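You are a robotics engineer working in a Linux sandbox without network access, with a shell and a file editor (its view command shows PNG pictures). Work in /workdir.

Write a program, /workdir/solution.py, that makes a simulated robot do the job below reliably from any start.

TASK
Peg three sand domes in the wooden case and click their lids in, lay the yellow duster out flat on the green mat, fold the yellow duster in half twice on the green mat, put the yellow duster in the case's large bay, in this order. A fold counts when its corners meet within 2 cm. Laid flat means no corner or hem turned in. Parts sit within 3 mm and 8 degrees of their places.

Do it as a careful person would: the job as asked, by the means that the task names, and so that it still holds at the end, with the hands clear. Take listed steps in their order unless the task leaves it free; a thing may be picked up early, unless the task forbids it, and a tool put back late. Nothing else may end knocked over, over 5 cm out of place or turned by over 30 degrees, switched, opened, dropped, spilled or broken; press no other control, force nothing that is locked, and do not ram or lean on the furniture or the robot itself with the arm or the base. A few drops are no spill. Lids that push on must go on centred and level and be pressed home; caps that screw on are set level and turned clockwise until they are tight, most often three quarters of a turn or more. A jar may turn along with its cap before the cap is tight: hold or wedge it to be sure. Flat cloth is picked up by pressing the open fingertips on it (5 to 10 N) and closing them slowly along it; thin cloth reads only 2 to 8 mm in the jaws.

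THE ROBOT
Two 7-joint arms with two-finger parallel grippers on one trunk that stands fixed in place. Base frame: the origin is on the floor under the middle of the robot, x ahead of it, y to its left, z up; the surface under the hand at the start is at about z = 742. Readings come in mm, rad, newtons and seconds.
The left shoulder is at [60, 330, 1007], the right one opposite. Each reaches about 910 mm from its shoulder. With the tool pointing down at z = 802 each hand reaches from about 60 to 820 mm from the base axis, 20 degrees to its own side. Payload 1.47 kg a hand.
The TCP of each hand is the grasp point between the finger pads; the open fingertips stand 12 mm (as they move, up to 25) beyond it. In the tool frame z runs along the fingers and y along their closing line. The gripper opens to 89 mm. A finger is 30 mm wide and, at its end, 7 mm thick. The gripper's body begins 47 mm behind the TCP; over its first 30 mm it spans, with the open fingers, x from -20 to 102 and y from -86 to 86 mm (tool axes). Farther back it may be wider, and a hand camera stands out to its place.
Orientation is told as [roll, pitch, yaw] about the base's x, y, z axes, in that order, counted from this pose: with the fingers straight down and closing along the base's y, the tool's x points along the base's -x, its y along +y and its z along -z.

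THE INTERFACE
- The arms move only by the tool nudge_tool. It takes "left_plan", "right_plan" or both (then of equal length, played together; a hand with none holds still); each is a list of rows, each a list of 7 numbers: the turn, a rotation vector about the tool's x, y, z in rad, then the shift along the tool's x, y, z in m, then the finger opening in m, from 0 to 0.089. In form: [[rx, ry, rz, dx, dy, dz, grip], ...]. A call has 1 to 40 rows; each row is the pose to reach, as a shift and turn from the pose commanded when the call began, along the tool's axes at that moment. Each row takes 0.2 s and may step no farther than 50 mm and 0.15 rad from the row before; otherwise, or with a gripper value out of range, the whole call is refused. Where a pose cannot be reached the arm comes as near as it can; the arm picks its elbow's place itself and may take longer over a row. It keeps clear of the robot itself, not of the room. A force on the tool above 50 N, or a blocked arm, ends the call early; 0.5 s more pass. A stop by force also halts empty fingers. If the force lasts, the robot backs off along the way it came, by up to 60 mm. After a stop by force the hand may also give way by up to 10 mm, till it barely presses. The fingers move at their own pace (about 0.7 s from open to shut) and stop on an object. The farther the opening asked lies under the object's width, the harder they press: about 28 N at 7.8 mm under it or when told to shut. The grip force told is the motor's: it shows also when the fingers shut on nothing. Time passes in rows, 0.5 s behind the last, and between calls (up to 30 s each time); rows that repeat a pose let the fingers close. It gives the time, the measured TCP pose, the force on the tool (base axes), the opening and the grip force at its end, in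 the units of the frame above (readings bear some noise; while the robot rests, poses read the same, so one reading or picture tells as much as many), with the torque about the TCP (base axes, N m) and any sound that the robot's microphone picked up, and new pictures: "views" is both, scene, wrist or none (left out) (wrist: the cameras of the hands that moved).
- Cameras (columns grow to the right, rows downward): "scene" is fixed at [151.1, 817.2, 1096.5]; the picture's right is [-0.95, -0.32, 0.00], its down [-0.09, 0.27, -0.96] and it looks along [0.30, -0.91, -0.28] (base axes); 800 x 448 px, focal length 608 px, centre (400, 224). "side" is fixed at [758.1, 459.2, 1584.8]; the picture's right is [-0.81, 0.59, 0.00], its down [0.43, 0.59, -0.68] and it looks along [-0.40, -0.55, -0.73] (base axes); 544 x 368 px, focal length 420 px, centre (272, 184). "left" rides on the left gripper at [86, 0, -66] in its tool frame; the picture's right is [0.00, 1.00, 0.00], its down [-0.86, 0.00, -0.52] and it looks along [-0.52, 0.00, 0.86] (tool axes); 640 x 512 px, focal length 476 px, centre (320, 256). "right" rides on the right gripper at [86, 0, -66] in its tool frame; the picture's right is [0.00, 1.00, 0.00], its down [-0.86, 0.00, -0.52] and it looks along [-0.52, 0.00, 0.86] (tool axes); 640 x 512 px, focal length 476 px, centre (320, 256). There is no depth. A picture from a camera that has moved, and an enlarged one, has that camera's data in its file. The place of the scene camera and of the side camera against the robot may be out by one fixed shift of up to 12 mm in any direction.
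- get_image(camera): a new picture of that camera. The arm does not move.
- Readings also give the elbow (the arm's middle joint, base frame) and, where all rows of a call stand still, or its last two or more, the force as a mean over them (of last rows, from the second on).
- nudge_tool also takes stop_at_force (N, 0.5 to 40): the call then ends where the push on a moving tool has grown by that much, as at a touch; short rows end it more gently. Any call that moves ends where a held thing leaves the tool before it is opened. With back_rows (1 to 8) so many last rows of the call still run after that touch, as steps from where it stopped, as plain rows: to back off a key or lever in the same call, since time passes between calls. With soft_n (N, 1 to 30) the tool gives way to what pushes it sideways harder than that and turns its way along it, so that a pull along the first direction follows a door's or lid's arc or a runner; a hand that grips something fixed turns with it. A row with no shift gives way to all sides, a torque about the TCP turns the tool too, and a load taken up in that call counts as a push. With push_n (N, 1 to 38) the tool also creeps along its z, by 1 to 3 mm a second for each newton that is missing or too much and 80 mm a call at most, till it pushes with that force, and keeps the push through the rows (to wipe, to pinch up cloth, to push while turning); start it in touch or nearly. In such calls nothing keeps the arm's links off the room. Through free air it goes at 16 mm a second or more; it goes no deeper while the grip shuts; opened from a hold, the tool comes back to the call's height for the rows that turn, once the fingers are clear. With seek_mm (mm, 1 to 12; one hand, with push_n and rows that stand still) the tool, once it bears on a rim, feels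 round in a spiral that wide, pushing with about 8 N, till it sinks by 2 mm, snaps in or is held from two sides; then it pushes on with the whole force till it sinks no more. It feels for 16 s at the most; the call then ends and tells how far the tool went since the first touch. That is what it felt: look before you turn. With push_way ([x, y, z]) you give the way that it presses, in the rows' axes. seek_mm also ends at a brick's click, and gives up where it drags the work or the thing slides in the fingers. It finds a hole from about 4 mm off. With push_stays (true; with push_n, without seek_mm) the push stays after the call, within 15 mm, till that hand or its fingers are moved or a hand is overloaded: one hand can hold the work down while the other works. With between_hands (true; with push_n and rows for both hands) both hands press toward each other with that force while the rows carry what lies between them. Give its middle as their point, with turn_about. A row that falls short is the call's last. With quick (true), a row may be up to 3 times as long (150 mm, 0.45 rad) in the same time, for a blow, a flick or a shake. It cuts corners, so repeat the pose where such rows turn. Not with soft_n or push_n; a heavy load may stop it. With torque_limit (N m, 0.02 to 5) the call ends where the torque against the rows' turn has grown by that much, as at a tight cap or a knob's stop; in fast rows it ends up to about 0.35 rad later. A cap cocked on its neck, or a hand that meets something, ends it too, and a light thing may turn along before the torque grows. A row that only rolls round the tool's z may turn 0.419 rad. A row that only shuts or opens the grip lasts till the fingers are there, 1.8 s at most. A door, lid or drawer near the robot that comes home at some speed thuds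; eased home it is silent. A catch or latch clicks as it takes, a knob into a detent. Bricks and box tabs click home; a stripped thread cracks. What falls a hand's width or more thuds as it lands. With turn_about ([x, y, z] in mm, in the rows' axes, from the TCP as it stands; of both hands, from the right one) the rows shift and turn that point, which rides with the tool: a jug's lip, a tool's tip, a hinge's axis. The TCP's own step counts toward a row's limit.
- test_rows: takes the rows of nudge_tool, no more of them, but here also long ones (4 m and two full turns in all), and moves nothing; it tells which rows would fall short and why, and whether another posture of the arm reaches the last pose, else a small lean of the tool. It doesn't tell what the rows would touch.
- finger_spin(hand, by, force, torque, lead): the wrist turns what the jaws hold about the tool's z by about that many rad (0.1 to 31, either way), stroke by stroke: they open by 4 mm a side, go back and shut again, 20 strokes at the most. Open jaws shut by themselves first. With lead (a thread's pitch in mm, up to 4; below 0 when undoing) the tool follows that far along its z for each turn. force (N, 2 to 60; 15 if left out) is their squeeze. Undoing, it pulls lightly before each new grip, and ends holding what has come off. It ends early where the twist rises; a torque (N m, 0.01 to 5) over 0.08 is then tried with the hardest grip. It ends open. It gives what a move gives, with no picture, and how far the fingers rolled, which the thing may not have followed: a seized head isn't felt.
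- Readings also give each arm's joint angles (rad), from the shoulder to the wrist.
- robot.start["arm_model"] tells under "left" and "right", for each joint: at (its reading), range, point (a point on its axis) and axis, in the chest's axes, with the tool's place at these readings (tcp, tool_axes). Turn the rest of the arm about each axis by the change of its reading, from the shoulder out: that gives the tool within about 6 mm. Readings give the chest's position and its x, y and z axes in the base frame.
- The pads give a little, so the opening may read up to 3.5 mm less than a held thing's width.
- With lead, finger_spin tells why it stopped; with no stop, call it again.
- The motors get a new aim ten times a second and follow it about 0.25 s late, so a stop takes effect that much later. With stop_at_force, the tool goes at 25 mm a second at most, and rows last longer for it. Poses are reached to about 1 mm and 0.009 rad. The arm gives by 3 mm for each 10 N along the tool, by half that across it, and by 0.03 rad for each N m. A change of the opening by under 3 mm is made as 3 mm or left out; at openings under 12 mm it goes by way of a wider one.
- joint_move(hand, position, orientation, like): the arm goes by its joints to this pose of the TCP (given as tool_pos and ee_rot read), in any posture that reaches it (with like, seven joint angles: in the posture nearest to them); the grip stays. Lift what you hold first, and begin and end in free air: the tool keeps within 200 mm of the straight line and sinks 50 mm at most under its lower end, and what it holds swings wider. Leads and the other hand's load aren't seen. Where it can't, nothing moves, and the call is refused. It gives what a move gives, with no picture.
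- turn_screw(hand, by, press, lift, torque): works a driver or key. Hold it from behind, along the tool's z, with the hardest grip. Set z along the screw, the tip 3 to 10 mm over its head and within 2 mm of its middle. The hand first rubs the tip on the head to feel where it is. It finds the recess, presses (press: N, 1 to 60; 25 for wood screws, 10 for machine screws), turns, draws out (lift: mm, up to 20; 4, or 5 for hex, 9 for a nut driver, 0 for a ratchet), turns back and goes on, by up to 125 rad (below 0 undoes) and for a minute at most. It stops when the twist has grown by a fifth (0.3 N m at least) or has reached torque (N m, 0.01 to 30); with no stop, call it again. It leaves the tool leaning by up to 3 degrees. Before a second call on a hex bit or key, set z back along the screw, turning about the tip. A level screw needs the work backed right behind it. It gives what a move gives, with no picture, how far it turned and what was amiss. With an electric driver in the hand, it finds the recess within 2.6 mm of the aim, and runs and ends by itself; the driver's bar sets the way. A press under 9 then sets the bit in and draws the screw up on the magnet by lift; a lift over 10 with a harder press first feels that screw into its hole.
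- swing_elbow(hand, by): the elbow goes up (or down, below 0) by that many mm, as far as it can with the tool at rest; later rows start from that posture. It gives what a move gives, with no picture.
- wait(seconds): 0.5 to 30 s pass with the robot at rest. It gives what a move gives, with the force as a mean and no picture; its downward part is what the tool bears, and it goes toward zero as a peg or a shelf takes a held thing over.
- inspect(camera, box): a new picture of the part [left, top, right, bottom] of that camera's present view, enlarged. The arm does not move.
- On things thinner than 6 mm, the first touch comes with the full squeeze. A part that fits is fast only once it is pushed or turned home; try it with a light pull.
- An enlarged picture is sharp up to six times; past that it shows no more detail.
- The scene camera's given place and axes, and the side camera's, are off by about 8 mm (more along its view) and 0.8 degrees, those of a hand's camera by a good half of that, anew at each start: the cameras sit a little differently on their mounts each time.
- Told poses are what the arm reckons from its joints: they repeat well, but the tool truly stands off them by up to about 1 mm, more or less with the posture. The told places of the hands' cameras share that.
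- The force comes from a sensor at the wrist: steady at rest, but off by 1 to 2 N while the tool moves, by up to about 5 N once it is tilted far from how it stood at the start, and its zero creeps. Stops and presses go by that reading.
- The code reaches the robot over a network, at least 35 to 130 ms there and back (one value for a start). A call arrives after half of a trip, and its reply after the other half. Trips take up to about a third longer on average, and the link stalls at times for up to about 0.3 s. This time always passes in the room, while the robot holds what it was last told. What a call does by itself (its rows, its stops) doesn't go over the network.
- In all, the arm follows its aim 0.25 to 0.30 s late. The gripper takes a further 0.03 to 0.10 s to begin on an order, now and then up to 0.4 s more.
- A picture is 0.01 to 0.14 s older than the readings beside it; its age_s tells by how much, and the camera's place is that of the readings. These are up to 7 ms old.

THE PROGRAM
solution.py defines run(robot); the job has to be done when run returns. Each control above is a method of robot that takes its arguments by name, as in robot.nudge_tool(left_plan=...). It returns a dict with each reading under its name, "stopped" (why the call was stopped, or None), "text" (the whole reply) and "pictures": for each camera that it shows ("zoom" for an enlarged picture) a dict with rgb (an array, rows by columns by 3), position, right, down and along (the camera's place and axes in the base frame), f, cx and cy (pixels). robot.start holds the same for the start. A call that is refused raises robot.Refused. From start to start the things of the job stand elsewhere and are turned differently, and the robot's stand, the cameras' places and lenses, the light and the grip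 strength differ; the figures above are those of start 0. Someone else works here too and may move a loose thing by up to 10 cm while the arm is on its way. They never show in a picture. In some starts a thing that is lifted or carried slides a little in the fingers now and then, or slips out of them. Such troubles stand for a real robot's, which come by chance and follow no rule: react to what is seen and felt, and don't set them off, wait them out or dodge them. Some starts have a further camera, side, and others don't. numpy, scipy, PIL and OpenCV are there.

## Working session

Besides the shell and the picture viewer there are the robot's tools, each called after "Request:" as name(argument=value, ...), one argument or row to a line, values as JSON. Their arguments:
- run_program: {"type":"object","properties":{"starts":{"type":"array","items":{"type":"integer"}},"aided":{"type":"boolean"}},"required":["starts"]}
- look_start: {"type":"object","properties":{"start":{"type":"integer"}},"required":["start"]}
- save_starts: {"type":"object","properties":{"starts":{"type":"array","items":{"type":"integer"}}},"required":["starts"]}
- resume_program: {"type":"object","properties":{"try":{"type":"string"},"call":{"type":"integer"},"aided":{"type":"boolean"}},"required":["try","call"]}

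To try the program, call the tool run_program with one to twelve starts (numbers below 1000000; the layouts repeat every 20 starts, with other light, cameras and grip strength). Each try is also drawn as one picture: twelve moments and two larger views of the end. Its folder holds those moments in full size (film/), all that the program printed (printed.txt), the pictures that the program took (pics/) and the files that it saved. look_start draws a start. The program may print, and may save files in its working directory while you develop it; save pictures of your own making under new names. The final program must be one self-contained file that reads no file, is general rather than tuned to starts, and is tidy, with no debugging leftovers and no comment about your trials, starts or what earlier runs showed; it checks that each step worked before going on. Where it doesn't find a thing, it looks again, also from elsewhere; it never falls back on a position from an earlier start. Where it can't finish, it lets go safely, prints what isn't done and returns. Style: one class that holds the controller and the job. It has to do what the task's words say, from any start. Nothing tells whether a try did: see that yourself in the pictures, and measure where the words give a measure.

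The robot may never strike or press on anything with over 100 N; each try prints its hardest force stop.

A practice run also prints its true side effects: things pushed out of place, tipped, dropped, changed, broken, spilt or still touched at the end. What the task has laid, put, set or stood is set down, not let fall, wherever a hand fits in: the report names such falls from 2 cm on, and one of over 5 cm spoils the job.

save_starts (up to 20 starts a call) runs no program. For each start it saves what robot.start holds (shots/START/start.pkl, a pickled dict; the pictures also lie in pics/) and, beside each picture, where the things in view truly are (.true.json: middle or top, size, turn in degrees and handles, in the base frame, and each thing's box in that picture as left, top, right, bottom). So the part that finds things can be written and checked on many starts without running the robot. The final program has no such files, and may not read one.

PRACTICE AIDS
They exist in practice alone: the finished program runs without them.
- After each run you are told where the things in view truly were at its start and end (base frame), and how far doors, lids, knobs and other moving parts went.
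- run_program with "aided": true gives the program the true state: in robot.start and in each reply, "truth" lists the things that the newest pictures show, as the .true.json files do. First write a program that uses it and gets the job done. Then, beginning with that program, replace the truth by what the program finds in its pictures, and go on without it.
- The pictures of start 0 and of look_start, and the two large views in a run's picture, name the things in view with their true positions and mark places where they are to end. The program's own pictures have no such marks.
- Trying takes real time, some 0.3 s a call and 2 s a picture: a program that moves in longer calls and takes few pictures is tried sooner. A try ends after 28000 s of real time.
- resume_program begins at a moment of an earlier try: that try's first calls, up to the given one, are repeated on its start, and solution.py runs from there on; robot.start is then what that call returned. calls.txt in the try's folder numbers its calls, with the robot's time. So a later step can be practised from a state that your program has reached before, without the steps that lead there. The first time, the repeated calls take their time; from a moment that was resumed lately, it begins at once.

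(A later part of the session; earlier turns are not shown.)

```bash
cd /workdir; wc -l src/*; cat src/e_cloth.py
```

```text
   139 src/a_head.py
    26 src/a_solid.py
     3 src/b_job.py
   217 src/b_motion.py
   116 src/c_fit.py
   133 src/c_vision.py
   192 src/d_0survey.py
   331 src/d_1parts.py
   451 src/e_cloth.py
    22 src/x_cloth.py
    26 src/x_fold.py
    47 src/x_full.py
    18 src/x_parts.py
    47 src/x_pinch.py
    42 src/x_survey.py
    37 src/z_debug.py
  1847 total
    # ------------------------------------------------------------------ the duster: looking and pinching

    def rest_pose(self, hand):
        side = 1 if hand == 'left' else -1
        place = np.array([480.0, self.case[1] + 290 if side > 0 else max(self.wall + 230, self.case[1] - 400), 1040.0])
        return place, np.array([self.easy_yaw(hand, place), 0, 0]), 89

    def find_duster(self, name='top'):
        """Looks down on the mat beside the case, and again from elsewhere until the whole duster shows."""
        over = np.array([self.near_x + 160, self.case[1] - 345])
        for attempt in range(5):
            pose = self.view_pose('right', at(over, TABLE), 560, -1.5 * np.pi)
            self.travel({'left': self.rest_pose('left'), 'right': (*pose, 89)}, 860)
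            for h in HANDS:
                self.tidy_arm(h)
            shape = self.duster_shape(self.picture('right', name))
            self.cloth_truth()  #dbg
            if shape is not None and shape.cut is None:
                return shape
            self.log('look again', None if shape is None else shape.cut)  #dbg
            aim = shape.cut if shape is not None else self.case[:2] + [100 * attempt - 100, -100]
            over = over + unit(aim - over) * 90
        raise Trouble('the duster is not to be seen whole')

    @staticmethod
    def spot(xy, ridge, inward, opening=40, play=0.0, lean=0.0, cant=0.0, least=1.2, anchored=False, spread=False):
        """A place to pinch: the way its ridge will run (give or take play), the way into the cloth, the hand's lean
        along the ridge and into the cloth, and the least thickness to expect. Anchored, the inner finger stays put;
        with spread the ridge is smoothed out afterwards."""
        return SimpleNamespace(xy=xy, ridge=ridge, inward=inward, opening=opening, play=play, lean=lean, cant=cant,
                               least=least, anchored=anchored, spread=spread)

    def pinch_poses(self, hand, spot):
        """The ways in which a hand can stand on a spot with its fingers' faces along the spot's ridge."""
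        found = []
        easy = self.easy_yaw(hand, spot.xy)
        tips = UP * tip_length(spot.opening)
        fingers = tips + [[x, s * (spot.opening / 2 + y), z] for x in (-16, 16) for s in (-1, 1) for y, z in ((8, 0), (20, -25))]
        for half_turn, off in itertools.product((0, 1, -1), (0, 0.25, -0.25, 0.5, -0.5, 0.8, -0.8, 1.2, -1.2, 1.57)):
            if abs(off) <= spot.play:
                yaw = easy + wrap(spot.ridge - easy, np.pi) + half_turn * np.pi + off
                cant = spot.cant * spot.inward
                pose = self.best_pose(hand, at(spot.xy, TABLE), yaw, cant + spot.lean * heading(spot.ridge + off),
                                      cant + np.outer(np.arange(-12, 16) * -0.05, heading(yaw)))
                pose.cost = 2 * pose.cost + abs(off) + 0.15 * abs(yaw - easy)
                axes = axes_of(pose.attitude)
                pose.place = pose.place + axes @ (FINGERTIP - tips)
                outer = pose.place + fingers @ axes.T
                if pose.lack < 6 and (self.ground(outer[:, :2], 6) <= np.maximum(outer[:, 2], TABLE)).all():
                    found.append(pose)
        return sorted(found, key=lambda pose: pose.cost)[:5]

    def pinch(self, spots, poses, clear=45, force=8):
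        """Presses the open fingertips on the cloth, shuts them slowly along it and lifts it a little."""
        hands = list(spots)
        self.travel({h: (*self.free_pose(h, poses[h].place + UP * clear, poses[h].attitude), spots[h].opening) for h in hands}, 850)
        for h, spot in spots.items():
            spot.outer = -np.sign(axes_of(poses[h].attitude)[:2, 1] @ spot.inward)
        for attempt in range(3):
            openings = {h: min(spots[h].opening + 8 * attempt, 88) for h in hands}
            places = {h: poses[h].place + at(spots[h].inward * 4 * attempt, 0) for h in hands}
            self.play({h: [(places[h] + UP * 25, poses[h].attitude, openings[h]), (places[h] + UP * 5, None, None)]
                       for h in hands}, step=25)
            self.shift(hands, 0, push_n=force, hold=3)
            self.say('press', hands)  #dbg
            steps = int(max(openings.values()) // 9)
            self.play({h: [(self.place[h] + self.outward(h, spots[h]) * spots[h].anchored * (w - openings[h]) / 2, None, w)
                           for w in np.linspace(openings[h], 12, steps)[1:]] for h in hands}, hold=1, push_n=force)
            weak = hands
            for rise in (5, 0, 0):
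                self.play({h: [(self.place[h] + UP * rise, None, 7), (None, None, None), (None, None, 0)] for h in weak})
                self.say('shut', weak)  #dbg
                weak = [h for h in weak if self.read(h, 'finger_force') < 14]
                if not weak:
                    break
            self.lift(hands, 25)
            self.say('lifted', hands)  #dbg
            hands = [h for h in hands if self.read(h, 'width') < spots[h].least]
            if not hands:
                return
            self.log('MISS', hands)  #dbg
            thin = {h: spots[h] for h in hands if self.holds(h)}
            if thin:
                self.shift(thin, -UP * 24, step=13)
                self.spread(thin)
        raise Trouble('a pinch missed')

    def outward(self, hand, spot):
        return axes_of(self.attitude[hand])[:, 1] * spot.outer

    def lift(self, hands, by):
        """Raises the hands, also where something slips from them on the way."""
        try:
            self.shift(hands, UP * by, step=15)
        except Trouble as trouble:
            if 'left the tool' not in str(trouble):
                raise

    def holds(self, hand):
        return self.grip[hand] < 5 and self.read(hand, 'width') > 0.6

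    def spread(self, spots):
        """Undoes pinches: the fingers press and open, the outer one alone where the spot is to be spread outward."""
        self.shift(spots, 0, push_n=4, hold=3)
        self.play({h: [(self.place[h] + self.outward(h, spot) * spot.spread * w / 2, None, w)
                       for w in np.linspace(14, min(spot.opening + 8, 89), 4)] for h, spot in spots.items()}, hold=1, push_n=4)

    def release(self, spots, onward):
        """Lets go of cloth that lies: ridges are spread out, or else tipped over in the way of the drag."""
        spread = {h: spot for h, spot in spots.items() if spot.spread}
        rest = {h: spot for h, spot in spots.items() if not spot.spread}
        if spread:
            self.spread(spread)
        if rest:
            self.play({h: [(None, None, 20), (self.place[h] + UP * 6, None, None),
                           (self.place[h] + at(onward * spot.opening * 0.55, 9), None, None)] for h, spot in rest.items()}, step=14)
        self.lift(list(spots), 45)

    def let_go(self):
        """Lays whatever cloth the hands still hold on the middle of the mat, opens them and lifts them clear."""
        holding = [h for h in HANDS if self.holds(h)]
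        if len(holding) == 1 and self.fingertip(holding[0])[2] > TABLE + 120:
            other = HANDS[holding[0] == 'left']
            self.travel({other: self.rest_pose(other)}, 860)
            above = at([self.near_x + 170, self.left_y - 130], self.fingertip(holding[0])[2])
            pose = self.best_pose(holding[0], above, self.attitude[holding[0]][0])
            self.play({holding[0]: [(pose.place, pose.attitude, None)]}, step=35)
        for h in holding:
            tip = self.fingertip(h)
            pose = self.best_pose(h, at(tip, self.ground(tip[:2], 25) + 25), self.attitude[h][0])
            self.play({h: [(pose.place, pose.attitude, None)]}, step=35)
        for h in holding:
            self.shift([h], 0, grip=30, hold=1)
            self.lift([h], 45)

    # ------------------------------------------------------------------ the duster: laying

    def lay_by_one(self, spot):
        """Hangs the duster from one spot and drags it out on the mat, so that a corner trails on the left.
        Gives the place where the hand let go, or None if the spot is out of reach."""
        start, end = np.array([self.near_x + 50, self.left_y - 15]), np.array([self.near_x + 290, self.left_y - 360])
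        best = None
        for pose in self.pinch_poses('right', spot):
            yaw = pose.attitude[0]
            turn = np.clip(self.easy_yaw('right', end) - yaw, -1, 1)
            way = [self.best_pose('right', tip, yaw + turn * s) for s, tip in
                   ((0.2, at(spot.xy, TABLE + 230)), (1, at(start, TABLE + 455)),
                    (1, at((start + end) / 2, TABLE + 230)), (1, at(end, TABLE + 8)))]
            cost = pose.cost + sum(p.cost for p in way) / 4
            if max(p.lack for p in way) < 15 and (best is None or cost < best[0]):
                best = cost, pose, way
        if best is None:
            return None
        _, pose, way = best
        self.pinch({'right': spot}, {'right': pose}, clear=90)
        self.play({'right': [(p.place, p.attitude, None) for p in way[:2]]}, hold=2)
        self.play({'right': [(p.place, p.attitude, None) for p in way[2:]]}, step=38)
        self.say('laid', ['right'])  #dbg
        self.release({'right': spot}, unit(end - start))
        return end

    @staticmethod
    def lay(middle, angle, drag, length, longest=0.0, from_left=False, floor=TABLE, lean=0.0, clear=0.0):
        """Where a two-handed lay ends, the way it is dragged, and the length that hangs below the hands."""
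        return SimpleNamespace(middle=np.asarray(middle, float), angle=angle, drag=np.asarray(drag, float), length=length,
                               longest=longest, from_left=from_left, floor=floor, lean=lean, clear=clear)

    @staticmethod
    def stations(spots, lay, span):
        """The stations from the pinch up to where the cloth hangs, and from there down to where it lies."""
        middle, angle = (spots['left'].xy + spots['right'].xy) / 2, bearing(spots['left'].xy - spots['right'].xy)
        turn = wrap(lay.angle - angle)
        end = lay.middle - heading(lay.angle) * (span / 2 if lay.from_left else 0)
        hang = end - lay.drag * (lay.length + (10 if lay.clear else 30))
        top = lay.floor + lay.length + 22 + lay.clear
        up = [(middle + (hang - middle) * onward ** 2, angle + turn * onward, TABLE + 25 + (top - TABLE - 25) * rise, turn * onward)
              for onward, rise in (((0, 0.6), (0.2, 1), (0.7, 1), (1, 1)) if lay.clear else ((0.25, 0.34), (0.5, 0.68), (0.75, 1), (1, 1)))]
        down = [(hang + (end - hang) * s, angle + turn, lay.floor + height, turn) for s, height in
                ((0, lay.length + 22), (0.33, lay.length * 0.7), (0.66, lay.length * 0.36), (0.93, 20), (1, 3))]
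        return up, down

    def pair_way(self, yaws, stations, span, lean):
        """Both hands' poses at stations (middle, direction from right to left, height, turn from the pinch)."""
        way = {}
        for h, sign in zip(HANDS, (1, -1)):
            if h in yaws:
                way[h] = [self.best_pose(h, at(middle + sign * heading(angle) * span / 2, z), yaws[h] + turn,
                                         -sign * lean * heading(angle)) for middle, angle, z, turn in stations]
        return way

    def plan_pair(self, spots, lay=None):
        """Chooses how two hands stand on their spots so that both can follow the whole lay; None if they cannot."""
        near = norm(spots['left'].xy - spots['right'].xy)
        choices = {}
        for h in HANDS:
            choices[h] = []
            for pose in self.pinch_poses(h, spots[h]):
                way = [pose]
                for part, span in enumerate((near, max(near, lay.longest - 15)) if lay else ()):
                    way += self.pair_way({h: pose.attitude[0]}, self.stations(spots, lay, span)[part], span, lay.lean)[h]
                if max(p.lack for p in way) < 15:
                    choices[h].append((pose.cost + np.mean([p.cost for p in way]), way))
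        best = None
        for (left_cost, left), (right_cost, right) in itertools.product(*choices.values()):
            gap = min(self.arms_gap(a, b) for a, b in zip(left, right))
            cost = left_cost + right_cost + max(20 - gap, 0) / 20
            if gap > -10 and (best is None or cost < best.cost):
                best = SimpleNamespace(cost=cost, gap=gap, spots=spots, lay=lay, poses={'left': left[0], 'right': right[0]})
        return best

    def lay_by_two(self, plan, slack=1.0):
        """Pinches, hangs the duster taut between the hands and drags it down onto its place.
        Gives the places where the hands let go."""
        spots, lay = plan.spots, plan.lay
        self.log('plan cost %.2f gap %.0f' % (plan.cost, plan.gap))  #dbg
        self.pinch(spots, plan.poses)
        yaws = {h: plan.poses[h].attitude[0] for h in HANDS}
        spots = {h: SimpleNamespace(xy=self.fingertip(h)[:2]) for h in HANDS}
        span = norm(spots['left'].xy - spots['right'].xy) - slack

        def follow(stations, **options):
            way = self.pair_way(yaws, stations, span, lay.lean)
            self.play({h: [(p.place, p.attitude, None) for p in way[h]] for h in HANDS}, **options)
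            if not all(self.holds(h) for h in HANDS):
                raise Trouble('the duster slipped')

        up = self.stations(spots, lay, max(span, lay.longest - 40))[0]
        follow(up, step=40, hold=1)
        self.say('up', HANDS)  #dbg
        if lay.longest > span:
            slack, span = span, lay.longest
            follow(up[-1:], stop_at_force=2.5)
            self.say('taut from %.0f to %.0f' % (slack, norm(self.fingertip('left') - self.fingertip('right'))), HANDS)  #dbg
            span = max(slack, norm(self.fingertip('left') - self.fingertip('right')) - 8)
        down = self.stations(spots, lay, span)[1]
        follow(down[:1], hold=2)
        if self.mode['film']: self.picture('scene', 'hang'); self.cloth_truth()  #dbg
        follow(down[1:], step=32)
        self.say('laid', HANDS)  #dbg
        ends = [self.fingertip(h)[:2] for h in HANDS]
        self.release(plan.spots, lay.drag)
        return ends

    def both_ways(self, a, b):
        """Two places as (left hand's, right hand's), the likelier order first."""
        middle = (a.point + b.point) / 2
        across = perp(sum(unit(middle - self.shoulder[h][:2]) for h in HANDS))
        return [(a, b), (b, a)][::1 if (a.point - b.point) @ across > 0 else -1]

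    # ------------------------------------------------------------------ the duster: unfolding

    def tip_near(self, shape, index):
        """The outline's tip at this index, or a blunt one made there."""
        point = shape.line[index]
        near = [t for t in shape.tips if norm(t.point - point) < 22]
        if not near:
            near = [SimpleNamespace(index=index, point=point, real=0.0, blunt=10.0, inward=unit(shape.centre - point))]
            shape.tips += near
        return min(near, key=lambda t: norm(t.point - point))

    def plan_ends(self, shape, head):
        """A lay by the corner that trailed behind one hand and by the duster's other end."""
        first = self.tip_near(shape, np.argmax(norm(shape.line - head)))
        last = self.tip_near(shape, np.argmax(norm(shape.line - first.point)))
        for left, right in self.both_ways(first, last):
            across = unit(left.point - right.point)
            spots = {h: self.spot(t.point + unit(t.inward + s * across) * 28, bearing(across), s * across, play=1.57)
                     for h, t, s in (('left', left, -1), ('right', right, 1))}
            plan = self.plan_pair(spots, self.lay([self.near_x + 25, self.left_y - 20], np.pi / 2, [-1, 0], 0.92 * self.side,
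                                                  1.35 * self.side, from_left=True))
            if plan:
                plan.trust = [0.8 if t is first else 0.35 for t in (left, right)]
                return plan
        return None

    def plan_hem(self, shape, ends, trust):
        """A lay by two neighbouring corners. What trails farthest behind two hands is a true corner, and so is
        a tip where a hand held one; the outline's other tips may be where a fold meets a hem."""
        openness = np.clip((shape.area / self.side ** 2 - 0.5) / 0.3, 0.25, 1)
        known = []
        if ends is not None:
            across = unit(ends[0] - ends[1])
            known = [(self.tip_near(shape, np.argmax(shape.line[:, 0])), 1.0)]
            for end, way, value in zip(ends, (across, -across), trust):
                known.append((self.tip_near(shape, np.argmax(shape.line @ way - 0.7 * norm(shape.line - end))), value))
        for tip in shape.tips:
            tip.trust = max([openness * tip.real] + [value + 0.2 * tip.real for t, value in known if t is tip])
        found = []
        for a, b in itertools.permutations(shape.tips, 2):
            between = np.roll(shape.line, -a.index, 0)[:(b.index - a.index) % len(shape.line)]
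            chord = norm(b.point - a.point)
            if 0.6 * self.side < chord < 1.12 * self.side and 2 * len(between) < 1.4 * chord:
                bow = abs(cross(between - a.point, unit(b.point - a.point))).max()
                found.append((a.trust + b.trust - bow / 80 - max(abs(chord - 0.97 * self.side) - 20, 0) / 100, a, b))
        for score, a, b in sorted(found, key=lambda f: -f[0]):
            self.log('hem', np.round(a.point), np.round(b.point), round(score, 2))  #dbg
            inward = perp(unit(b.point - a.point))
            for left, right in self.both_ways(a, b) if score > 0.7 else []:
                across = unit(left.point - right.point)
                spots = {'left': self.corner_spot(left, -across, inward), 'right': self.corner_spot(right, across, inward)}
                plan = self.plan_pair(spots, self.lay([self.near_x + 15, self.left_y - self.side / 2], np.pi / 2, [-1, 0],
                                                      self.side, self.side))
                if plan:
                    plan.trust = [min(0.8, 0.8 * t.trust) for t in (left, right)]
                    return plan
        return None

    def corner_spot(self, tip, along, inward):
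        if tip.real > 0.5:
            return self.spot(tip.corner + along * 26 + inward * 12, bearing(inward), along, play=0.5, spread=True)
        into = unit(tip.inward + inward + 1.5 * along)
        return self.spot(tip.point + into * 29, bearing(inward), into, play=1.2, spread=True)

    def single_spots(self, shape):
        """Spots to hang the duster from: the outline's far tips, then any part of its rim."""
        for tip in sorted(shape.tips, key=lambda t: -norm(t.point - shape.centre) * self.random.uniform(0.6, 1)):
            yield self.spot(tip.point + tip.inward * 26, bearing(tip.inward), tip.inward, play=1.57)
        for point in sorted(shape.line[::15], key=lambda p: norm(p - [450, self.left_y - 150])):
            inward = unit(shape.centre - point)
            yield self.spot(point + inward * 26, bearing(inward), inward, play=1.57)

    def pull_hem(self, square, way):
        """Presses two fingertips on the corners of the hem that faces this way, and draws them outward and apart."""
        k = int(np.argmax((square.corners + np.roll(square.corners, -1, 0)) @ way))
        corners = np.roll(square.corners, -k, 0)
        inward = perp(unit(corners[1] - corners[0]))
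        ends = [SimpleNamespace(point=p, blunt=b) for p, b in zip(corners[:2], np.roll(square.blunt, -k))]
        left, right = self.both_ways(*ends)[0]
        across = unit(left.point - right.point)
        spots = {h: self.spot(end.point + unit(inward - s * across) * (17 + end.blunt), bearing(inward), inward, 0, play=0.8)
                 for h, end, s in (('left', left, 1), ('right', right, -1))}
        plan = self.plan_pair(spots)
        if plan is None:
            return False
        room = corners[:2, 0].min() - self.near_x + 5 if way[0] < 0 else self.near_x + 420 - corners[:2, 0].max()
        onward = -inward * np.clip(room, 0, 65)
        apart = across * (max(square.sides[k - 2] - square.sides[k], 0) + left.blunt + right.blunt + 8) / 2
        self.travel({h: (*self.free_pose(h, p.place + UP * 45, p.attitude), 0) for h, p in plan.poses.items()}, 850)
        self.play({h: [(p.place + UP * 5, p.attitude, None)] for h, p in plan.poses.items()}, step=22)
        self.shift(HANDS, 0, push_n=4, hold=3)
        self.say('press', HANDS)  #dbg
        ways = {}
        for h, s in zip(HANDS, (1, -1)):
            start = plan.poses[h]
            end = self.best_pose(h, at(spots[h].xy + onward + s * apart, TABLE), start.attitude[0], start.attitude[1:],
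                                 np.outer(np.arange(-15, 16) * 0.05, heading(start.attitude[0])))
            ways[h] = [(self.place[h] + end.place - start.place, end.attitude, None)]
        self.play(ways, step=12, hold=1, push_n=4)
        self.say('pulled', HANDS)  #dbg
        self.lift(HANDS, 45)
        return True

    @staticmethod
    def flaw(square):
        """By how many mm the outline falls short of that of a flat rectangle."""
        if square is None or square.sides.min() < 0.8 * square.sides.max() or square.sides.max() < 270:
            return np.inf
        return max(square.wavy, square.blunt.max() - 2, abs(square.sides[:2] - square.sides[2:]).max(), square.skew / 5)

    def flatten(self):
        """Works the duster open by turns of hanging and dragging it, then smooths it; gives its outline."""
        head, ends, trust, tries, pulls = None, None, None, 0, 0
        for _ in range(self.mode['rounds']):
            try:
                shape = self.find_duster()
                square = self.square_of(shape)
                flaw = self.flaw(square) if shape.area > 0.8 * self.side ** 2 else np.inf
                self.log('ROUND after %.0f' % flaw, 'area', round(shape.area), square and ('sides', np.round(square.sides).tolist(), 'wavy', round(square.wavy), 'blunt', np.round(square.blunt).tolist(), 'skew', round(square.skew)))  #dbg
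                if flaw < 7 + pulls:
                    return square
                if flaw < 45 and pulls < 4 and self.pull_hem(square, np.array([(-1) ** pulls, 0])):
                    self.log('DO pull')  #dbg
                    pulls, ends = pulls + 1, None
                    continue
                tries = 0 if shape.area > 0.7 * self.side ** 2 else tries
                if head is not None:
                    plan, slack = self.plan_ends(shape, head), 25
                else:
                    plan, slack = self.plan_hem(shape, ends, trust) if tries < 3 else None, 4
                self.log('DO', 'one' if plan is None else 'hem' if head is None else 'ends')  #dbg
                head, ends, pulls = None, None, 0
                if plan:
                    tries += 1
                    ends, trust = self.lay_by_two(plan, slack), plan.trust
                else:
                    tries = 0
                    head = next((end for end in map(self.lay_by_one, self.single_spots(shape)) if end is not None), None)
            except Trouble as trouble:
                self.log('TROUBLE', trouble)  #dbg
                self.let_go()
        return None

    # ------------------------------------------------------------------ the duster: folding and stowing

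    def middle_spots(self, corners, k, inset, aside, lean=0.0, **options):
        """Spots near the ends of the line that halves sides k and k + 2, and a little aside of it."""
        c = np.roll(corners, -k, 0)
        ends = [SimpleNamespace(point=p) for p in ((c[0] + c[1]) / 2, (c[2] + c[3]) / 2)]
        left, right = self.both_ways(*ends)[0]
        across = unit(left.point - right.point)
        return {h: self.spot(end.point - s * across * inset + aside * perp(across), bearing(across), -s * across, lean=-s * lean, **options)
                for h, end, s in (('left', left, 1), ('right', right, -1))}

    def first_fold(self, square):
        """Lays the halved duster aslant, so that its short middle line lies across both arms' reach."""
        plans = []
        for x, angle, k in itertools.product((0, 40), (2.3, 2.5, 2.7, 2.9), (0, 1)):
            along, drag = heading(angle), -perp(heading(angle))
            width, length = square.sides[k::2].mean() / 2, square.sides[1 - k::2].mean()
            reach = (length * abs(along) + width * abs(drag)) / 2
            centre = np.array([max(self.mat[0] + 20 + reach[0], self.near_x + 110) + x, self.left_y + 40 - reach[1]])
            astray = np.r_[centre + [15, -15], angle - 0.08]
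            after = self.plan_second_fold(placed(np.array([[1, 1], [-1, 1], [-1, -1], [1, -1]]) * [length, width] / 2, astray))
            plan = self.plan_pair(self.middle_spots(square.corners, k, 19, self.mode['b1']), self.lay(centre + drag * (width / 2 - 20), angle, drag, width))
            if plan:
                plans.append((plan.cost + (after.cost if after else 3 + 3 * (np.pi - angle)), plan))
        if not plans:
            raise Trouble('the first fold is out of reach')
        plan = min(plans, key=lambda p: p[0])[1]
        self.log('first fold', np.round(plan.lay.middle), plan.lay.angle, np.round(sorted(p[0] for p in plans)[:3], 2))  #dbg
        self.lay_by_two(plan)
        return plan.lay

    def plan_second_fold(self, c):
        spots = self.middle_spots(c, int(norm(c[2] - c[1]) > norm(c[1] - c[0])), self.mode['inset'], -self.mode['b2'], 0.15, least=3.0)
        middle = np.array([self.near_x + 70, self.left_y - 75])
        return self.plan_pair(spots, self.lay(middle, np.pi / 2 - 0.25, -heading(-0.25), self.side / 2 - 10, floor=TABLE + 3, lean=0.15))

    def second_fold(self, strip):
        plan = self.plan_second_fold(strip.corners)
        if plan is None:
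            raise Trouble('the second fold is out of reach')
        self.lay_by_two(plan)
        return plan.lay

    def stow(self, square, way):
        """Scoops up the last fold, which faces this way, at both ends, and drags the duster down into the bay."""
        k = int(np.argmax((square.corners + np.roll(square.corners, -1, 0)) @ way))
        corners = np.roll(square.corners, -k, 0)
        inward = perp(unit(corners[1] - corners[0]))
        left, right = self.both_ways(*(SimpleNamespace(point=p) for p in corners[:2]))[0]
        across = unit(left.point - right.point)
        opening = self.mode['stow']
        spots = {h: self.spot(end.point - s * across * 26 + inward * (opening / 2 - self.mode['out']), bearing(across), inward, opening,
                              lean=-0.15 * s, cant=self.mode['cant'], least=3.0, anchored=self.mode['anchored'], spread=True)
                 for h, end, s in (('left', left, 1), ('right', right, -1))}
        plan = self.plan_pair(spots, self.lay(placed([BAY_OFFSET - 52, 0], self.case), self.case[2] + np.pi / 2, -heading(self.case[2]),
                                              self.side / 2 - 25, floor=CASE_FLOOR + 3, lean=0.15, clear=55))
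        if plan is None:
            raise Trouble('the bay is out of reach')
        self.lay_by_two(plan)
```

```bash
cd /workdir; cat src/a_head.py src/a_solid.py src/b_job.py src/b_motion.py
```

```text
"""Pegs three domes in the case, clicks their lids in, then flattens, folds and stows the duster.

Lengths are in mm and angles in rad, in the base frame. A hand's attitude is (yaw, lean x, lean y):
the fingers point from straight down towards (lean x, lean y) by that vector's length.
"""
import itertools
import json, time  #dbg
from types import SimpleNamespace

import cv2
import numpy as np
from PIL import Image  #dbg
from scipy.optimize import least_squares
from scipy.spatial.transform import Rotation

HANDS = ('left', 'right')
TABLE = 742.0
DOWN = np.diag([-1.0, 1.0, -1.0])
UP = np.array([0.0, 0.0, 1.0])
CAMERA, CAMERA_TILT = np.array([86.0, 0.0, -66.0]), 0.544
FINGERTIP = np.array([0.0, 0.0, 25.0])
UPPER_ARM, FOREARM = 297.7, 351.2
# Balls that enclose a hand (tool axes), and the radii of those along its arm from the wrist back.
HAND_BALLS = np.array([[0, 0, 5, 22], [0, 0, -60, 48], [80, 0, -70, 34], [0, 0, -125, 48], [0, 0, -190, 50],
                       [0, 0, -247, 62]], float)
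RADII = np.r_[HAND_BALLS[:, 3], 75, 60, 65, 90, 65]
HAND_EDGES = np.array([[102, 28, -47], [102, -28, -47], [104, 0, -80], [-20, 62, -47], [-20, -62, -47],
                       [20, 62, -47], [20, -62, -47], [-45, 0, -95]], float)
# Points on a finger: across it, outward from its pad, and back from its tip.
FINGER = np.array([(x, y, z) for x in np.linspace(-14.5, 14.5, 7) for y, z in (
    (0, 0), (3.5, 0), (7, 0), (7, 4), (7, 8), (7, 12), (12, 17), (12, 21), (20, 26), (20, 34), (20, 45),
    (0, 6), (0, 12), (0, 18), (0, 24))])
LEANS = np.array([v for v in itertools.product(np.arange(-20, 21) * 0.05, repeat=2) if np.hypot(*v) < 1.03])

GRID = 50.0
CASE_HALF, BOARD_HALF = np.array([152.0, 115.0]), np.array([100.0, 55.0])
CASE_FLOOR, CASE_TOP, BOARD_TOP, PEG_TOP = TABLE + 6, TABLE + 24, TABLE + 8, TABLE + 13.3
BAY_OFFSET, BAY_HALF, PEG_OFFSET, PEG_BAY_HALF = 37.0, 109.0, -112.2, 33.8
PEG_ROW = (-68.5, 0.0, 68.5)


class Trouble(Exception):
    """A step did not go as planned."""


def unit(v):
    v = np.asarray(v, float)
    return v / np.maximum(np.linalg.norm(v, axis=-1, keepdims=True), 1e-9)


def norm(v):
    return np.linalg.norm(v, axis=-1)


def wrap(angle, period=2 * np.pi):
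    return (angle + period / 2) % period - period / 2


def heading(angle):
    return np.array([np.cos(angle), np.sin(angle)])


def bearing(v):
    return np.arctan2(v[..., 1], v[..., 0])


def perp(v):
    return np.array([-v[1], v[0]])


def cross(a, b):
    return a[..., 0] * b[..., 1] - a[..., 1] * b[..., 0]


def at(xy, z):
    return np.array([xy[0], xy[1], z], float)


def local(xy, pose):
    """Places in the axes of a pose (x, y, angle) on the table."""
    ahead = heading(pose[2])
    return (np.asarray(xy)[..., :2] - pose[:2]) @ np.stack([ahead, perp(ahead)], 1)


def placed(xy, pose):
    ahead = heading(pose[2])
    return pose[:2] + np.asarray(xy) @ np.stack([ahead, perp(ahead)])


def outside(*beyond):
    """The distance from a block, given how far a point lies beyond each pair of its faces; negative within."""
    beyond = np.stack(np.broadcast_arrays(*beyond), -1)
    return norm(np.maximum(beyond, 0)) + np.minimum(beyond.max(-1), 0)


def tip_length(opening):
    """How far the fingertips stand beyond the TCP."""
    return FINGERTIP[2] - 13 * (opening / 89) ** 2.5


def finger_points(opening):
    return np.concatenate([FINGER * [1, side, -1] + [0, side * opening / 2, tip_length(opening)] for side in (1, -1)])


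def axes_of(attitude):
    """The tool's axes (columns) for one attitude or an array of them."""
    o = np.asarray(attitude, float)
    zero = np.zeros_like(o[..., 0])
    lean = Rotation.from_rotvec(np.stack([o[..., 2], -o[..., 1], zero], -1))
    return (lean * Rotation.from_rotvec(np.stack([zero, zero, o[..., 0]], -1))).as_matrix() @ DOWN


def attitude_of(axes, yaw_near):
    lean = unit(axes[:2, 2]) * np.arccos(np.clip(-axes[2, 2], -1, 1))
    upright = Rotation.from_rotvec([-lean[1], lean[0], 0]).as_matrix() @ axes
    return np.array([yaw_near + wrap(bearing(-upright[:2, 0]) - yaw_near), *lean])


def angle_between(axes_a, axes_b):
    return Rotation.from_matrix(axes_a.T @ axes_b).magnitude()


def project(pic, points):
    d = np.asarray(points, float) - pic['position']
    depth = np.maximum(d @ pic['along'], 1e-3)
    return np.stack([pic['cx'] + pic['f'] * (d @ pic['right']) / depth,
                     pic['cy'] + pic['f'] * (d @ pic['down']) / depth], -1)


def rays(pic, pixels):
    uv = np.asarray(pixels, float)
    return pic['along'] + ((uv[..., :1] - pic['cx']) * pic['right'] + (uv[..., 1:] - pic['cy']) * pic['down']) / pic['f']


def on_plane(pic, pixels, z):
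    d = rays(pic, pixels)
    return pic['position'] + d * (z - pic['position'][2]) / d[..., 2:]


def sphere_points(count):
    k = np.arange(count) + 0.5
    z = 1 - 2 * k / count
    return np.c_[np.sqrt(1 - z * z)[:, None] * heading(2.39996 * k).T, z]


def turned(kind, parts, rings, step, **handling):
    """A turned thing: convex parts as (radius, height) from its middle, its creases, and the spacing of the points
    that stand for its edges. For handling: its width in the jaws, their opening round it, how far below its middle
    the fingertips may go (best first), how far the hand may lean to put it in, and the height of its middle once
    it is in its place."""
    return SimpleNamespace(kind=kind, parts=[np.array(p, float) for p in parts], rings=rings, step=step, outlines={},
                           radius=max(r for p in parts for r, _ in p), foot=-parts[0][0][1], **handling)


LID = turned('lid', [[(5.6, -6.75), (5.6, -0.25)], [(7.3, -0.25), (7.3, 0.3)], [(6.1, 0.3), (6.1, 1.6), (5.7, 2.4), (4.2, 3.1)]],
             [(5.6, -6.75), (7.3, -0.25), (7.3, 0.3), (6.1, 0.3)], 0.8,
             width=14.4, opening=22, depths=(3.7,), slant=0.23, seat=CASE_FLOOR + 36.3)
DOME = turned('dome', [[(22.6, -18), (22.4, -17), (20.5, -13.5)],
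                       [(20.5, -13.5), (20.5, -3), (20.3, 1), (19.6, 5), (18.3, 9), (15.8, 13), (12.2, 16), (9, 18)]],
              [(8.3, 18), (6.35, 18)], 1.8, width=40.8, opening=52, depths=(9, 7, 5), slant=0.55, seat=CASE_FLOOR + 18)
PEG = turned('peg', [[(12.2, -7), (12.2, -0.6), (11.6, 0)]], [(11.6, 0)], 1.5)
AXES = sphere_points(360)
LID_HANDLE = 6.4


class Job:
    """The controller of both arms and the job that it does."""

    def __init__(self, robot):
        self.robot = robot
        self.reply = robot.start
        model = self.reply['arm_model']
        self.shoulder = {h: np.add(self.reply['chest position'], model[h]['point'][0]) for h in HANDS}
        self.sense = {h: np.sign(model[h]['axis'][0][2]) for h in HANDS}
        self.place, self.attitude, self.grip = {}, {}, {}
        for h in HANDS:
            self.sync(h, rewind=True)
            self.grip[h] = 0.0 if self.read(h, 'finger_force') > 3 else min(89.0, float(self.read(h, 'width')))
        self.wall = self.shoulder['right'][1] - 160
        self.mounts, self.lenses = {h: np.zeros(6) for h in HANDS}, {}
        self.mat, self.near_x, self.left_y, self.case, self.board = None, None, None, None, None
        self.free, self.loose, self.mistaken, self.held = None, {}, [], None
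        self.pegged, self.lidded = [None] * 3, [None] * 3
        self.snaps, self.board_pushes = 0, 0
        self.random = np.random.default_rng(0)
        self.side = 320.0
        self.truth, self.shots, self.t0, self.mode = robot.start.get('truth'), 0, time.time(), {}  #dbg

    # ------------------------------------------------------------------ the arms' geometry

    def read(self, hand, name):
        return np.array(self.reply[f'{hand}_{name}'], float)

    def easy_yaw(self, hand, place):
        """The yaw that leaves the last joint in the middle of its range."""
        return bearing(np.asarray(place)[:2] - self.shoulder[hand][:2]) - np.pi

    def arm(self, hand, places, attitudes):
        """Where the arm lies for an array of tool poses, with its elbow up."""
        shoulder, axes = self.shoulder[hand], axes_of(attitudes)
        z = axes[..., 2]
        hand_balls = places[:, None] + HAND_BALLS[:, :3] @ axes.transpose(0, 2, 1)
        flange = hand_balls[:, -1]
        offset = unit((flange - shoulder) * [1, 1, 0])
        for _ in range(3):
            offset = unit(offset - z * (offset * z).sum(1, keepdims=True))
            wrist = flange - 76 * offset
            span, out = norm(wrist - shoulder), unit((wrist - shoulder) * [1, 1, 0])
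            rise = np.arcsin((wrist - shoulder)[:, 2] / span) + np.arccos(
                np.clip((UPPER_ARM ** 2 + span ** 2 - FOREARM ** 2) / (2 * UPPER_ARM * span), -1, 1))
            elbow = shoulder + UPPER_ARM * (out * np.cos(rise)[:, None] + UP * np.sin(rise)[:, None])
            dip = np.arctan2((wrist - elbow)[:, 2], ((wrist - elbow) * out).sum(1)) - 0.222
            forearm = out * np.cos(dip)[:, None] + UP * np.sin(dip)[:, None]
            bend = np.arctan2((z * out).sum(1) * np.sin(dip) - z[:, 2] * np.cos(dip), (z * forearm).sum(1))
            offset = np.where(bend[:, None] > 0.15, forearm, out)
        offset = unit(flange - wrist)
        guess = bearing(places - shoulder) - np.pi - attitudes[:, 0]
        roll = guess + wrap(np.arctan2(-(offset * axes[..., 1]).sum(1), (offset * axes[..., 0]).sum(1)) - guess)
        links = [wrist, (2 * wrist + elbow) / 3, (wrist + 2 * elbow) / 3, elbow, (elbow + shoulder) / 2]
        return SimpleNamespace(axes=axes, balls=np.concatenate([hand_balls, np.stack(links, 1)], 1), wrist=wrist,
                               elbow=elbow, out=out, span=span, bend=bend, roll=roll)

    def wall_shortfall(self, hand, arm):
        """By how much the arm comes too near the wall beside the table."""
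        ahead = ((arm.elbow - self.shoulder[hand]) * arm.out).sum(1)
        swung = self.shoulder[hand][1] + 0.6 * np.minimum(ahead - 52, 0) + 52 * arm.out[:, 1]
        nearest = np.min([(arm.balls[:, :6, 1] - RADII[:6]).min(1) - 25, arm.wrist[:, 1] - 152,
                          np.minimum(arm.elbow[:, 1], swung) - 152], 0)
        return np.maximum(self.wall - nearest, 0)

    def misfit(self, hand, places, attitudes, nearest=190):
        """Zero for tool poses that the arm reaches clear of the room, with its wrist no nearer than that to its
        shoulder; else about the mm that it lacks."""
        arm = self.arm(hand, places, attitudes)
        edges = places[:, None] + HAND_EDGES @ arm.axes.transpose(0, 2, 1)
        lacks = [arm.span - 625, nearest - arm.span, 100 * (0.25 - arm.bend), 100 * (abs(arm.roll) - 2.8),
                 (self.ground(edges, 15) + 8 - edges[..., 2]).max(1),
                 (self.ground(arm.balls[:, 3:7], 40) + 8 + RADII[3:7] - arm.balls[:, 3:7, 2]).max(1)]
        return np.maximum(lacks, 0).sum(0) + self.wall_shortfall(hand, arm)

    def ground(self, xy, margin):
        """The height of what stands at these places: the mat, the case's rim or its domes."""
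        if self.case is None:
            return np.full(xy.shape[:-1], TABLE)
        xy = local(xy, self.case)
        inside = (abs(xy) < CASE_HALF + margin).all(-1)
        domes = (abs(xy - [PEG_OFFSET, 0]) < np.array([21, 91]) + margin).all(-1)
        return np.where(domes, 792.0, np.where(inside, CASE_TOP, TABLE))

    def best_pose(self, hand, tip, yaw, lean=(0, 0), leans=LEANS, flat=True):
        """The pose that fits and leans most nearly as asked, with the fingertips (flat: their lowest edge) at tip."""
        for options in (np.array([lean], float), leans):
            attitudes = np.c_[np.full(len(options), yaw), options]
            axes = axes_of(attitudes)
            places = tip - axes @ FINGERTIP + flat * UP * (15 * abs(axes[:, 2, :1]) + 5 * abs(axes[:, 2, 1:2]))
            lack = self.misfit(hand, places, attitudes)
            cost = norm(options - lean) + 0.1 * lack
            k = np.argmin(cost)
            if lack[k] == 0:
                break
        return SimpleNamespace(place=places[k], attitude=attitudes[k], lack=lack[k], cost=cost[k])

    def arms_gap(self, left, right):
        a, b = (self.arm(h, p.place[None], p.attitude[None]).balls[0] for h, p in zip(HANDS, (left, right)))
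        return (norm(a[:, None] - b) - RADII[:, None] - RADII).min()

    # ------------------------------------------------------------------ motion

    def sync(self, hand, rewind=False):
        """Takes the measured pose for the commanded one; with rewind, the yaw's whole turns come from the joints."""
        self.place[hand] = self.read(hand, 'tool_pos')
        if rewind:
            yaw = self.easy_yaw(hand, self.place[hand]) - self.sense[hand] * self.read(hand, 'joint angles')[6]
        else:
            yaw = self.attitude[hand][0]
        self.attitude[hand] = attitude_of(self.tool_axes(hand), yaw)

    def tool_axes(self, hand):
        return Rotation.from_euler('xyz', self.read(hand, 'ee_rot')).as_matrix() @ DOWN

    def fingertip(self, hand):
        return self.place[hand] + axes_of(self.attitude[hand]) @ FINGERTIP

    def play(self, ways, step=45.0, hold=0, **options):
        """Takes the hands through their waypoints (place, attitude, opening; None keeps a value) together."""
        turn = 0.13
        if options.get('quick'):
            step, turn = 90.0, 0.33
        now = {h: (self.place[h], self.attitude[h], self.grip[h]) for h in ways}
        poses = {h: [] for h in ways}
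        for points in zip(*ways.values()):
            goal = {h: [old if new is None else np.array(new, float) for old, new in zip(now[h], point)]
                    for h, point in zip(ways, points)}
            rows = max(1, *(int(np.ceil(max(norm(goal[h][0] - now[h][0]) / step,
                                            1.08 * norm(goal[h][1] - now[h][1]) / turn))) for h in ways))
            for h, s in itertools.product(ways, np.arange(1, rows + 1) / rows):
                poses[h].append((now[h][0] + s * (goal[h][0] - now[h][0]), now[h][1] + s * (goal[h][1] - now[h][1]),
                                 float(goal[h][2])))
            now = goal
        for h in ways:
            poses[h] += poses[h][-1:] * hold
        for first in range(0, max(map(len, poses.values())), 40):
            self.nudge({h: poses[h][first:first + 40] for h in ways}, options)
            if self.reply['stopped']:
                if 'stop_at_force' in options:
                    return
                raise Trouble(self.reply['stopped'])

    def nudge(self, poses, options):
        plans = {}
        for h, rows in poses.items():
            back = axes_of(self.attitude[h]).T
            plans[h + '_plan'] = [[*map(float, Rotation.from_matrix(back @ axes_of(o)).as_rotvec()),
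                                   *map(float, back @ (p - self.place[h]) / 1000), g / 1000] for p, o, g in rows]
        self.reply = self.robot.nudge_tool(**plans, **options)
        self.watch()  #dbg
        self.snaps += any(line.startswith('heard') and 'snap' in line for line in self.reply['text'].split('\n'))
        worst = 0
        for h, rows in poses.items():
            self.place[h], self.attitude[h], self.grip[h] = rows[-1]
            off = norm(self.place[h] - self.read(h, 'tool_pos'))
            turned = angle_between(axes_of(self.attitude[h]), self.tool_axes(h))
            felt = self.reply['stopped'] or 'push_n' in options
            if felt or off > 1.5 or turned > 0.02:
                if not felt and (off > 6 or turned > 0.03): self.log('short', h, round(off, 1), round(turned, 3), self.notes())  #dbg
                self.sync(h)
            else:
                self.place[h] = 0.65 * self.place[h] + 0.35 * self.read(h, 'tool_pos')
            worst = max(worst, 0 if felt else off + 100 * turned)
        if worst > 30:
            raise Trouble('a hand fell short of its aim')

    def shift(self, hands, by, grip=None, **options):
        self.play({h: [(self.place[h] + by, None, grip)] for h in hands}, **options)

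    def free_pose(self, hand, place, attitude):
        """The pose, or one near it that fits: leant about the fingertips, and moved off the wall if need be."""
        pose = self.best_pose(hand, place + axes_of(attitude) @ FINGERTIP, attitude[0], attitude[1:], flat=False)
        aside = self.wall_shortfall(hand, self.arm(hand, pose.place[None], pose.attitude[None]))[0]
        return pose.place + [aside, aside, 0], pose.attitude

    def travel(self, goals, height=0.0):
        """Brings hands to (place, attitude, opening) through free air, no lower than height on the way."""
        ways = {}
        for h, (place, attitude, grip) in goals.items():
            start, end = (at(p, max(p[2], height)) for p in (self.place[h], place))
            ways[h] = [(*self.free_pose(h, start + s * (end - start), self.attitude[h] + s * (attitude - self.attitude[h])),
                        grip if s else None) for s in np.linspace(0, 1, 5)] + [(place, attitude, grip)]
        if all(place[2] >= height for place, _, _ in goals.values()):
            ways = {h: way[:-2] + way[-1:] for h, way in ways.items()}
        if all(self.place[h][2] >= height for h in goals):
            ways = {h: way[1:] for h, way in ways.items()}
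        self.play(ways, quick=True, hold=1)

    def posture(self, hand, place, attitude):
        """Goes to a pose by the joints, ending with the elbow up and the shoulder half turned."""
        arm = self.arm(hand, place[None], attitude[None])
        way, sense = bearing(arm.out[0]), self.sense[hand]
        first = 0.5 * way + 0.1 if hand == 'right' else way
        like = [sense * first, 0.0, sense * (way - first), 2.0, 0.0, 1.2, sense * arm.roll[0]]
        angles = Rotation.from_matrix(axes_of(attitude) @ DOWN).as_euler('xyz')
        self.reply = self.robot.joint_move(hand=hand, position=place.tolist(), orientation=angles.tolist(),
                                           like=[float(q) for q in like])
        self.watch()  #dbg
        self.sync(hand, rewind=True)
        if self.reply['stopped']:
            raise Trouble(self.reply['stopped'])

    def tidy_arm(self, hand):
        """Brings an elbow that has strayed sideways or down back up."""
        place, attitude = self.place[hand], self.attitude[hand]
        strayed = norm(self.read(hand, 'elbow') - self.arm(hand, place[None], attitude[None]).elbow[0])
        if strayed > 90 or abs(self.read(hand, 'joint angles')[0]) > 1.2:
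            self.posture(hand, place, attitude)

    def view_pose(self, hand, aim, distance, yaw, tilt=0.0):
        """The pose that fits and has the camera look at aim from that far, as nearly as it can from straight above
        (or tilted by so much, with the tool more upright)."""
        lean = (tilt - CAMERA_TILT) * heading(yaw)
        attitudes = np.c_[np.full(len(LEANS) + 1, yaw), np.r_[[lean], LEANS]]
        axes = axes_of(attitudes)
        places = aim - axes @ (CAMERA + distance * np.array([-np.sin(CAMERA_TILT), 0, np.cos(CAMERA_TILT)]))
        k = np.argmin(norm(attitudes[:, 1:] - lean) + 0.1 * self.misfit(hand, places, attitudes))
        return places[k], attitudes[k]
```

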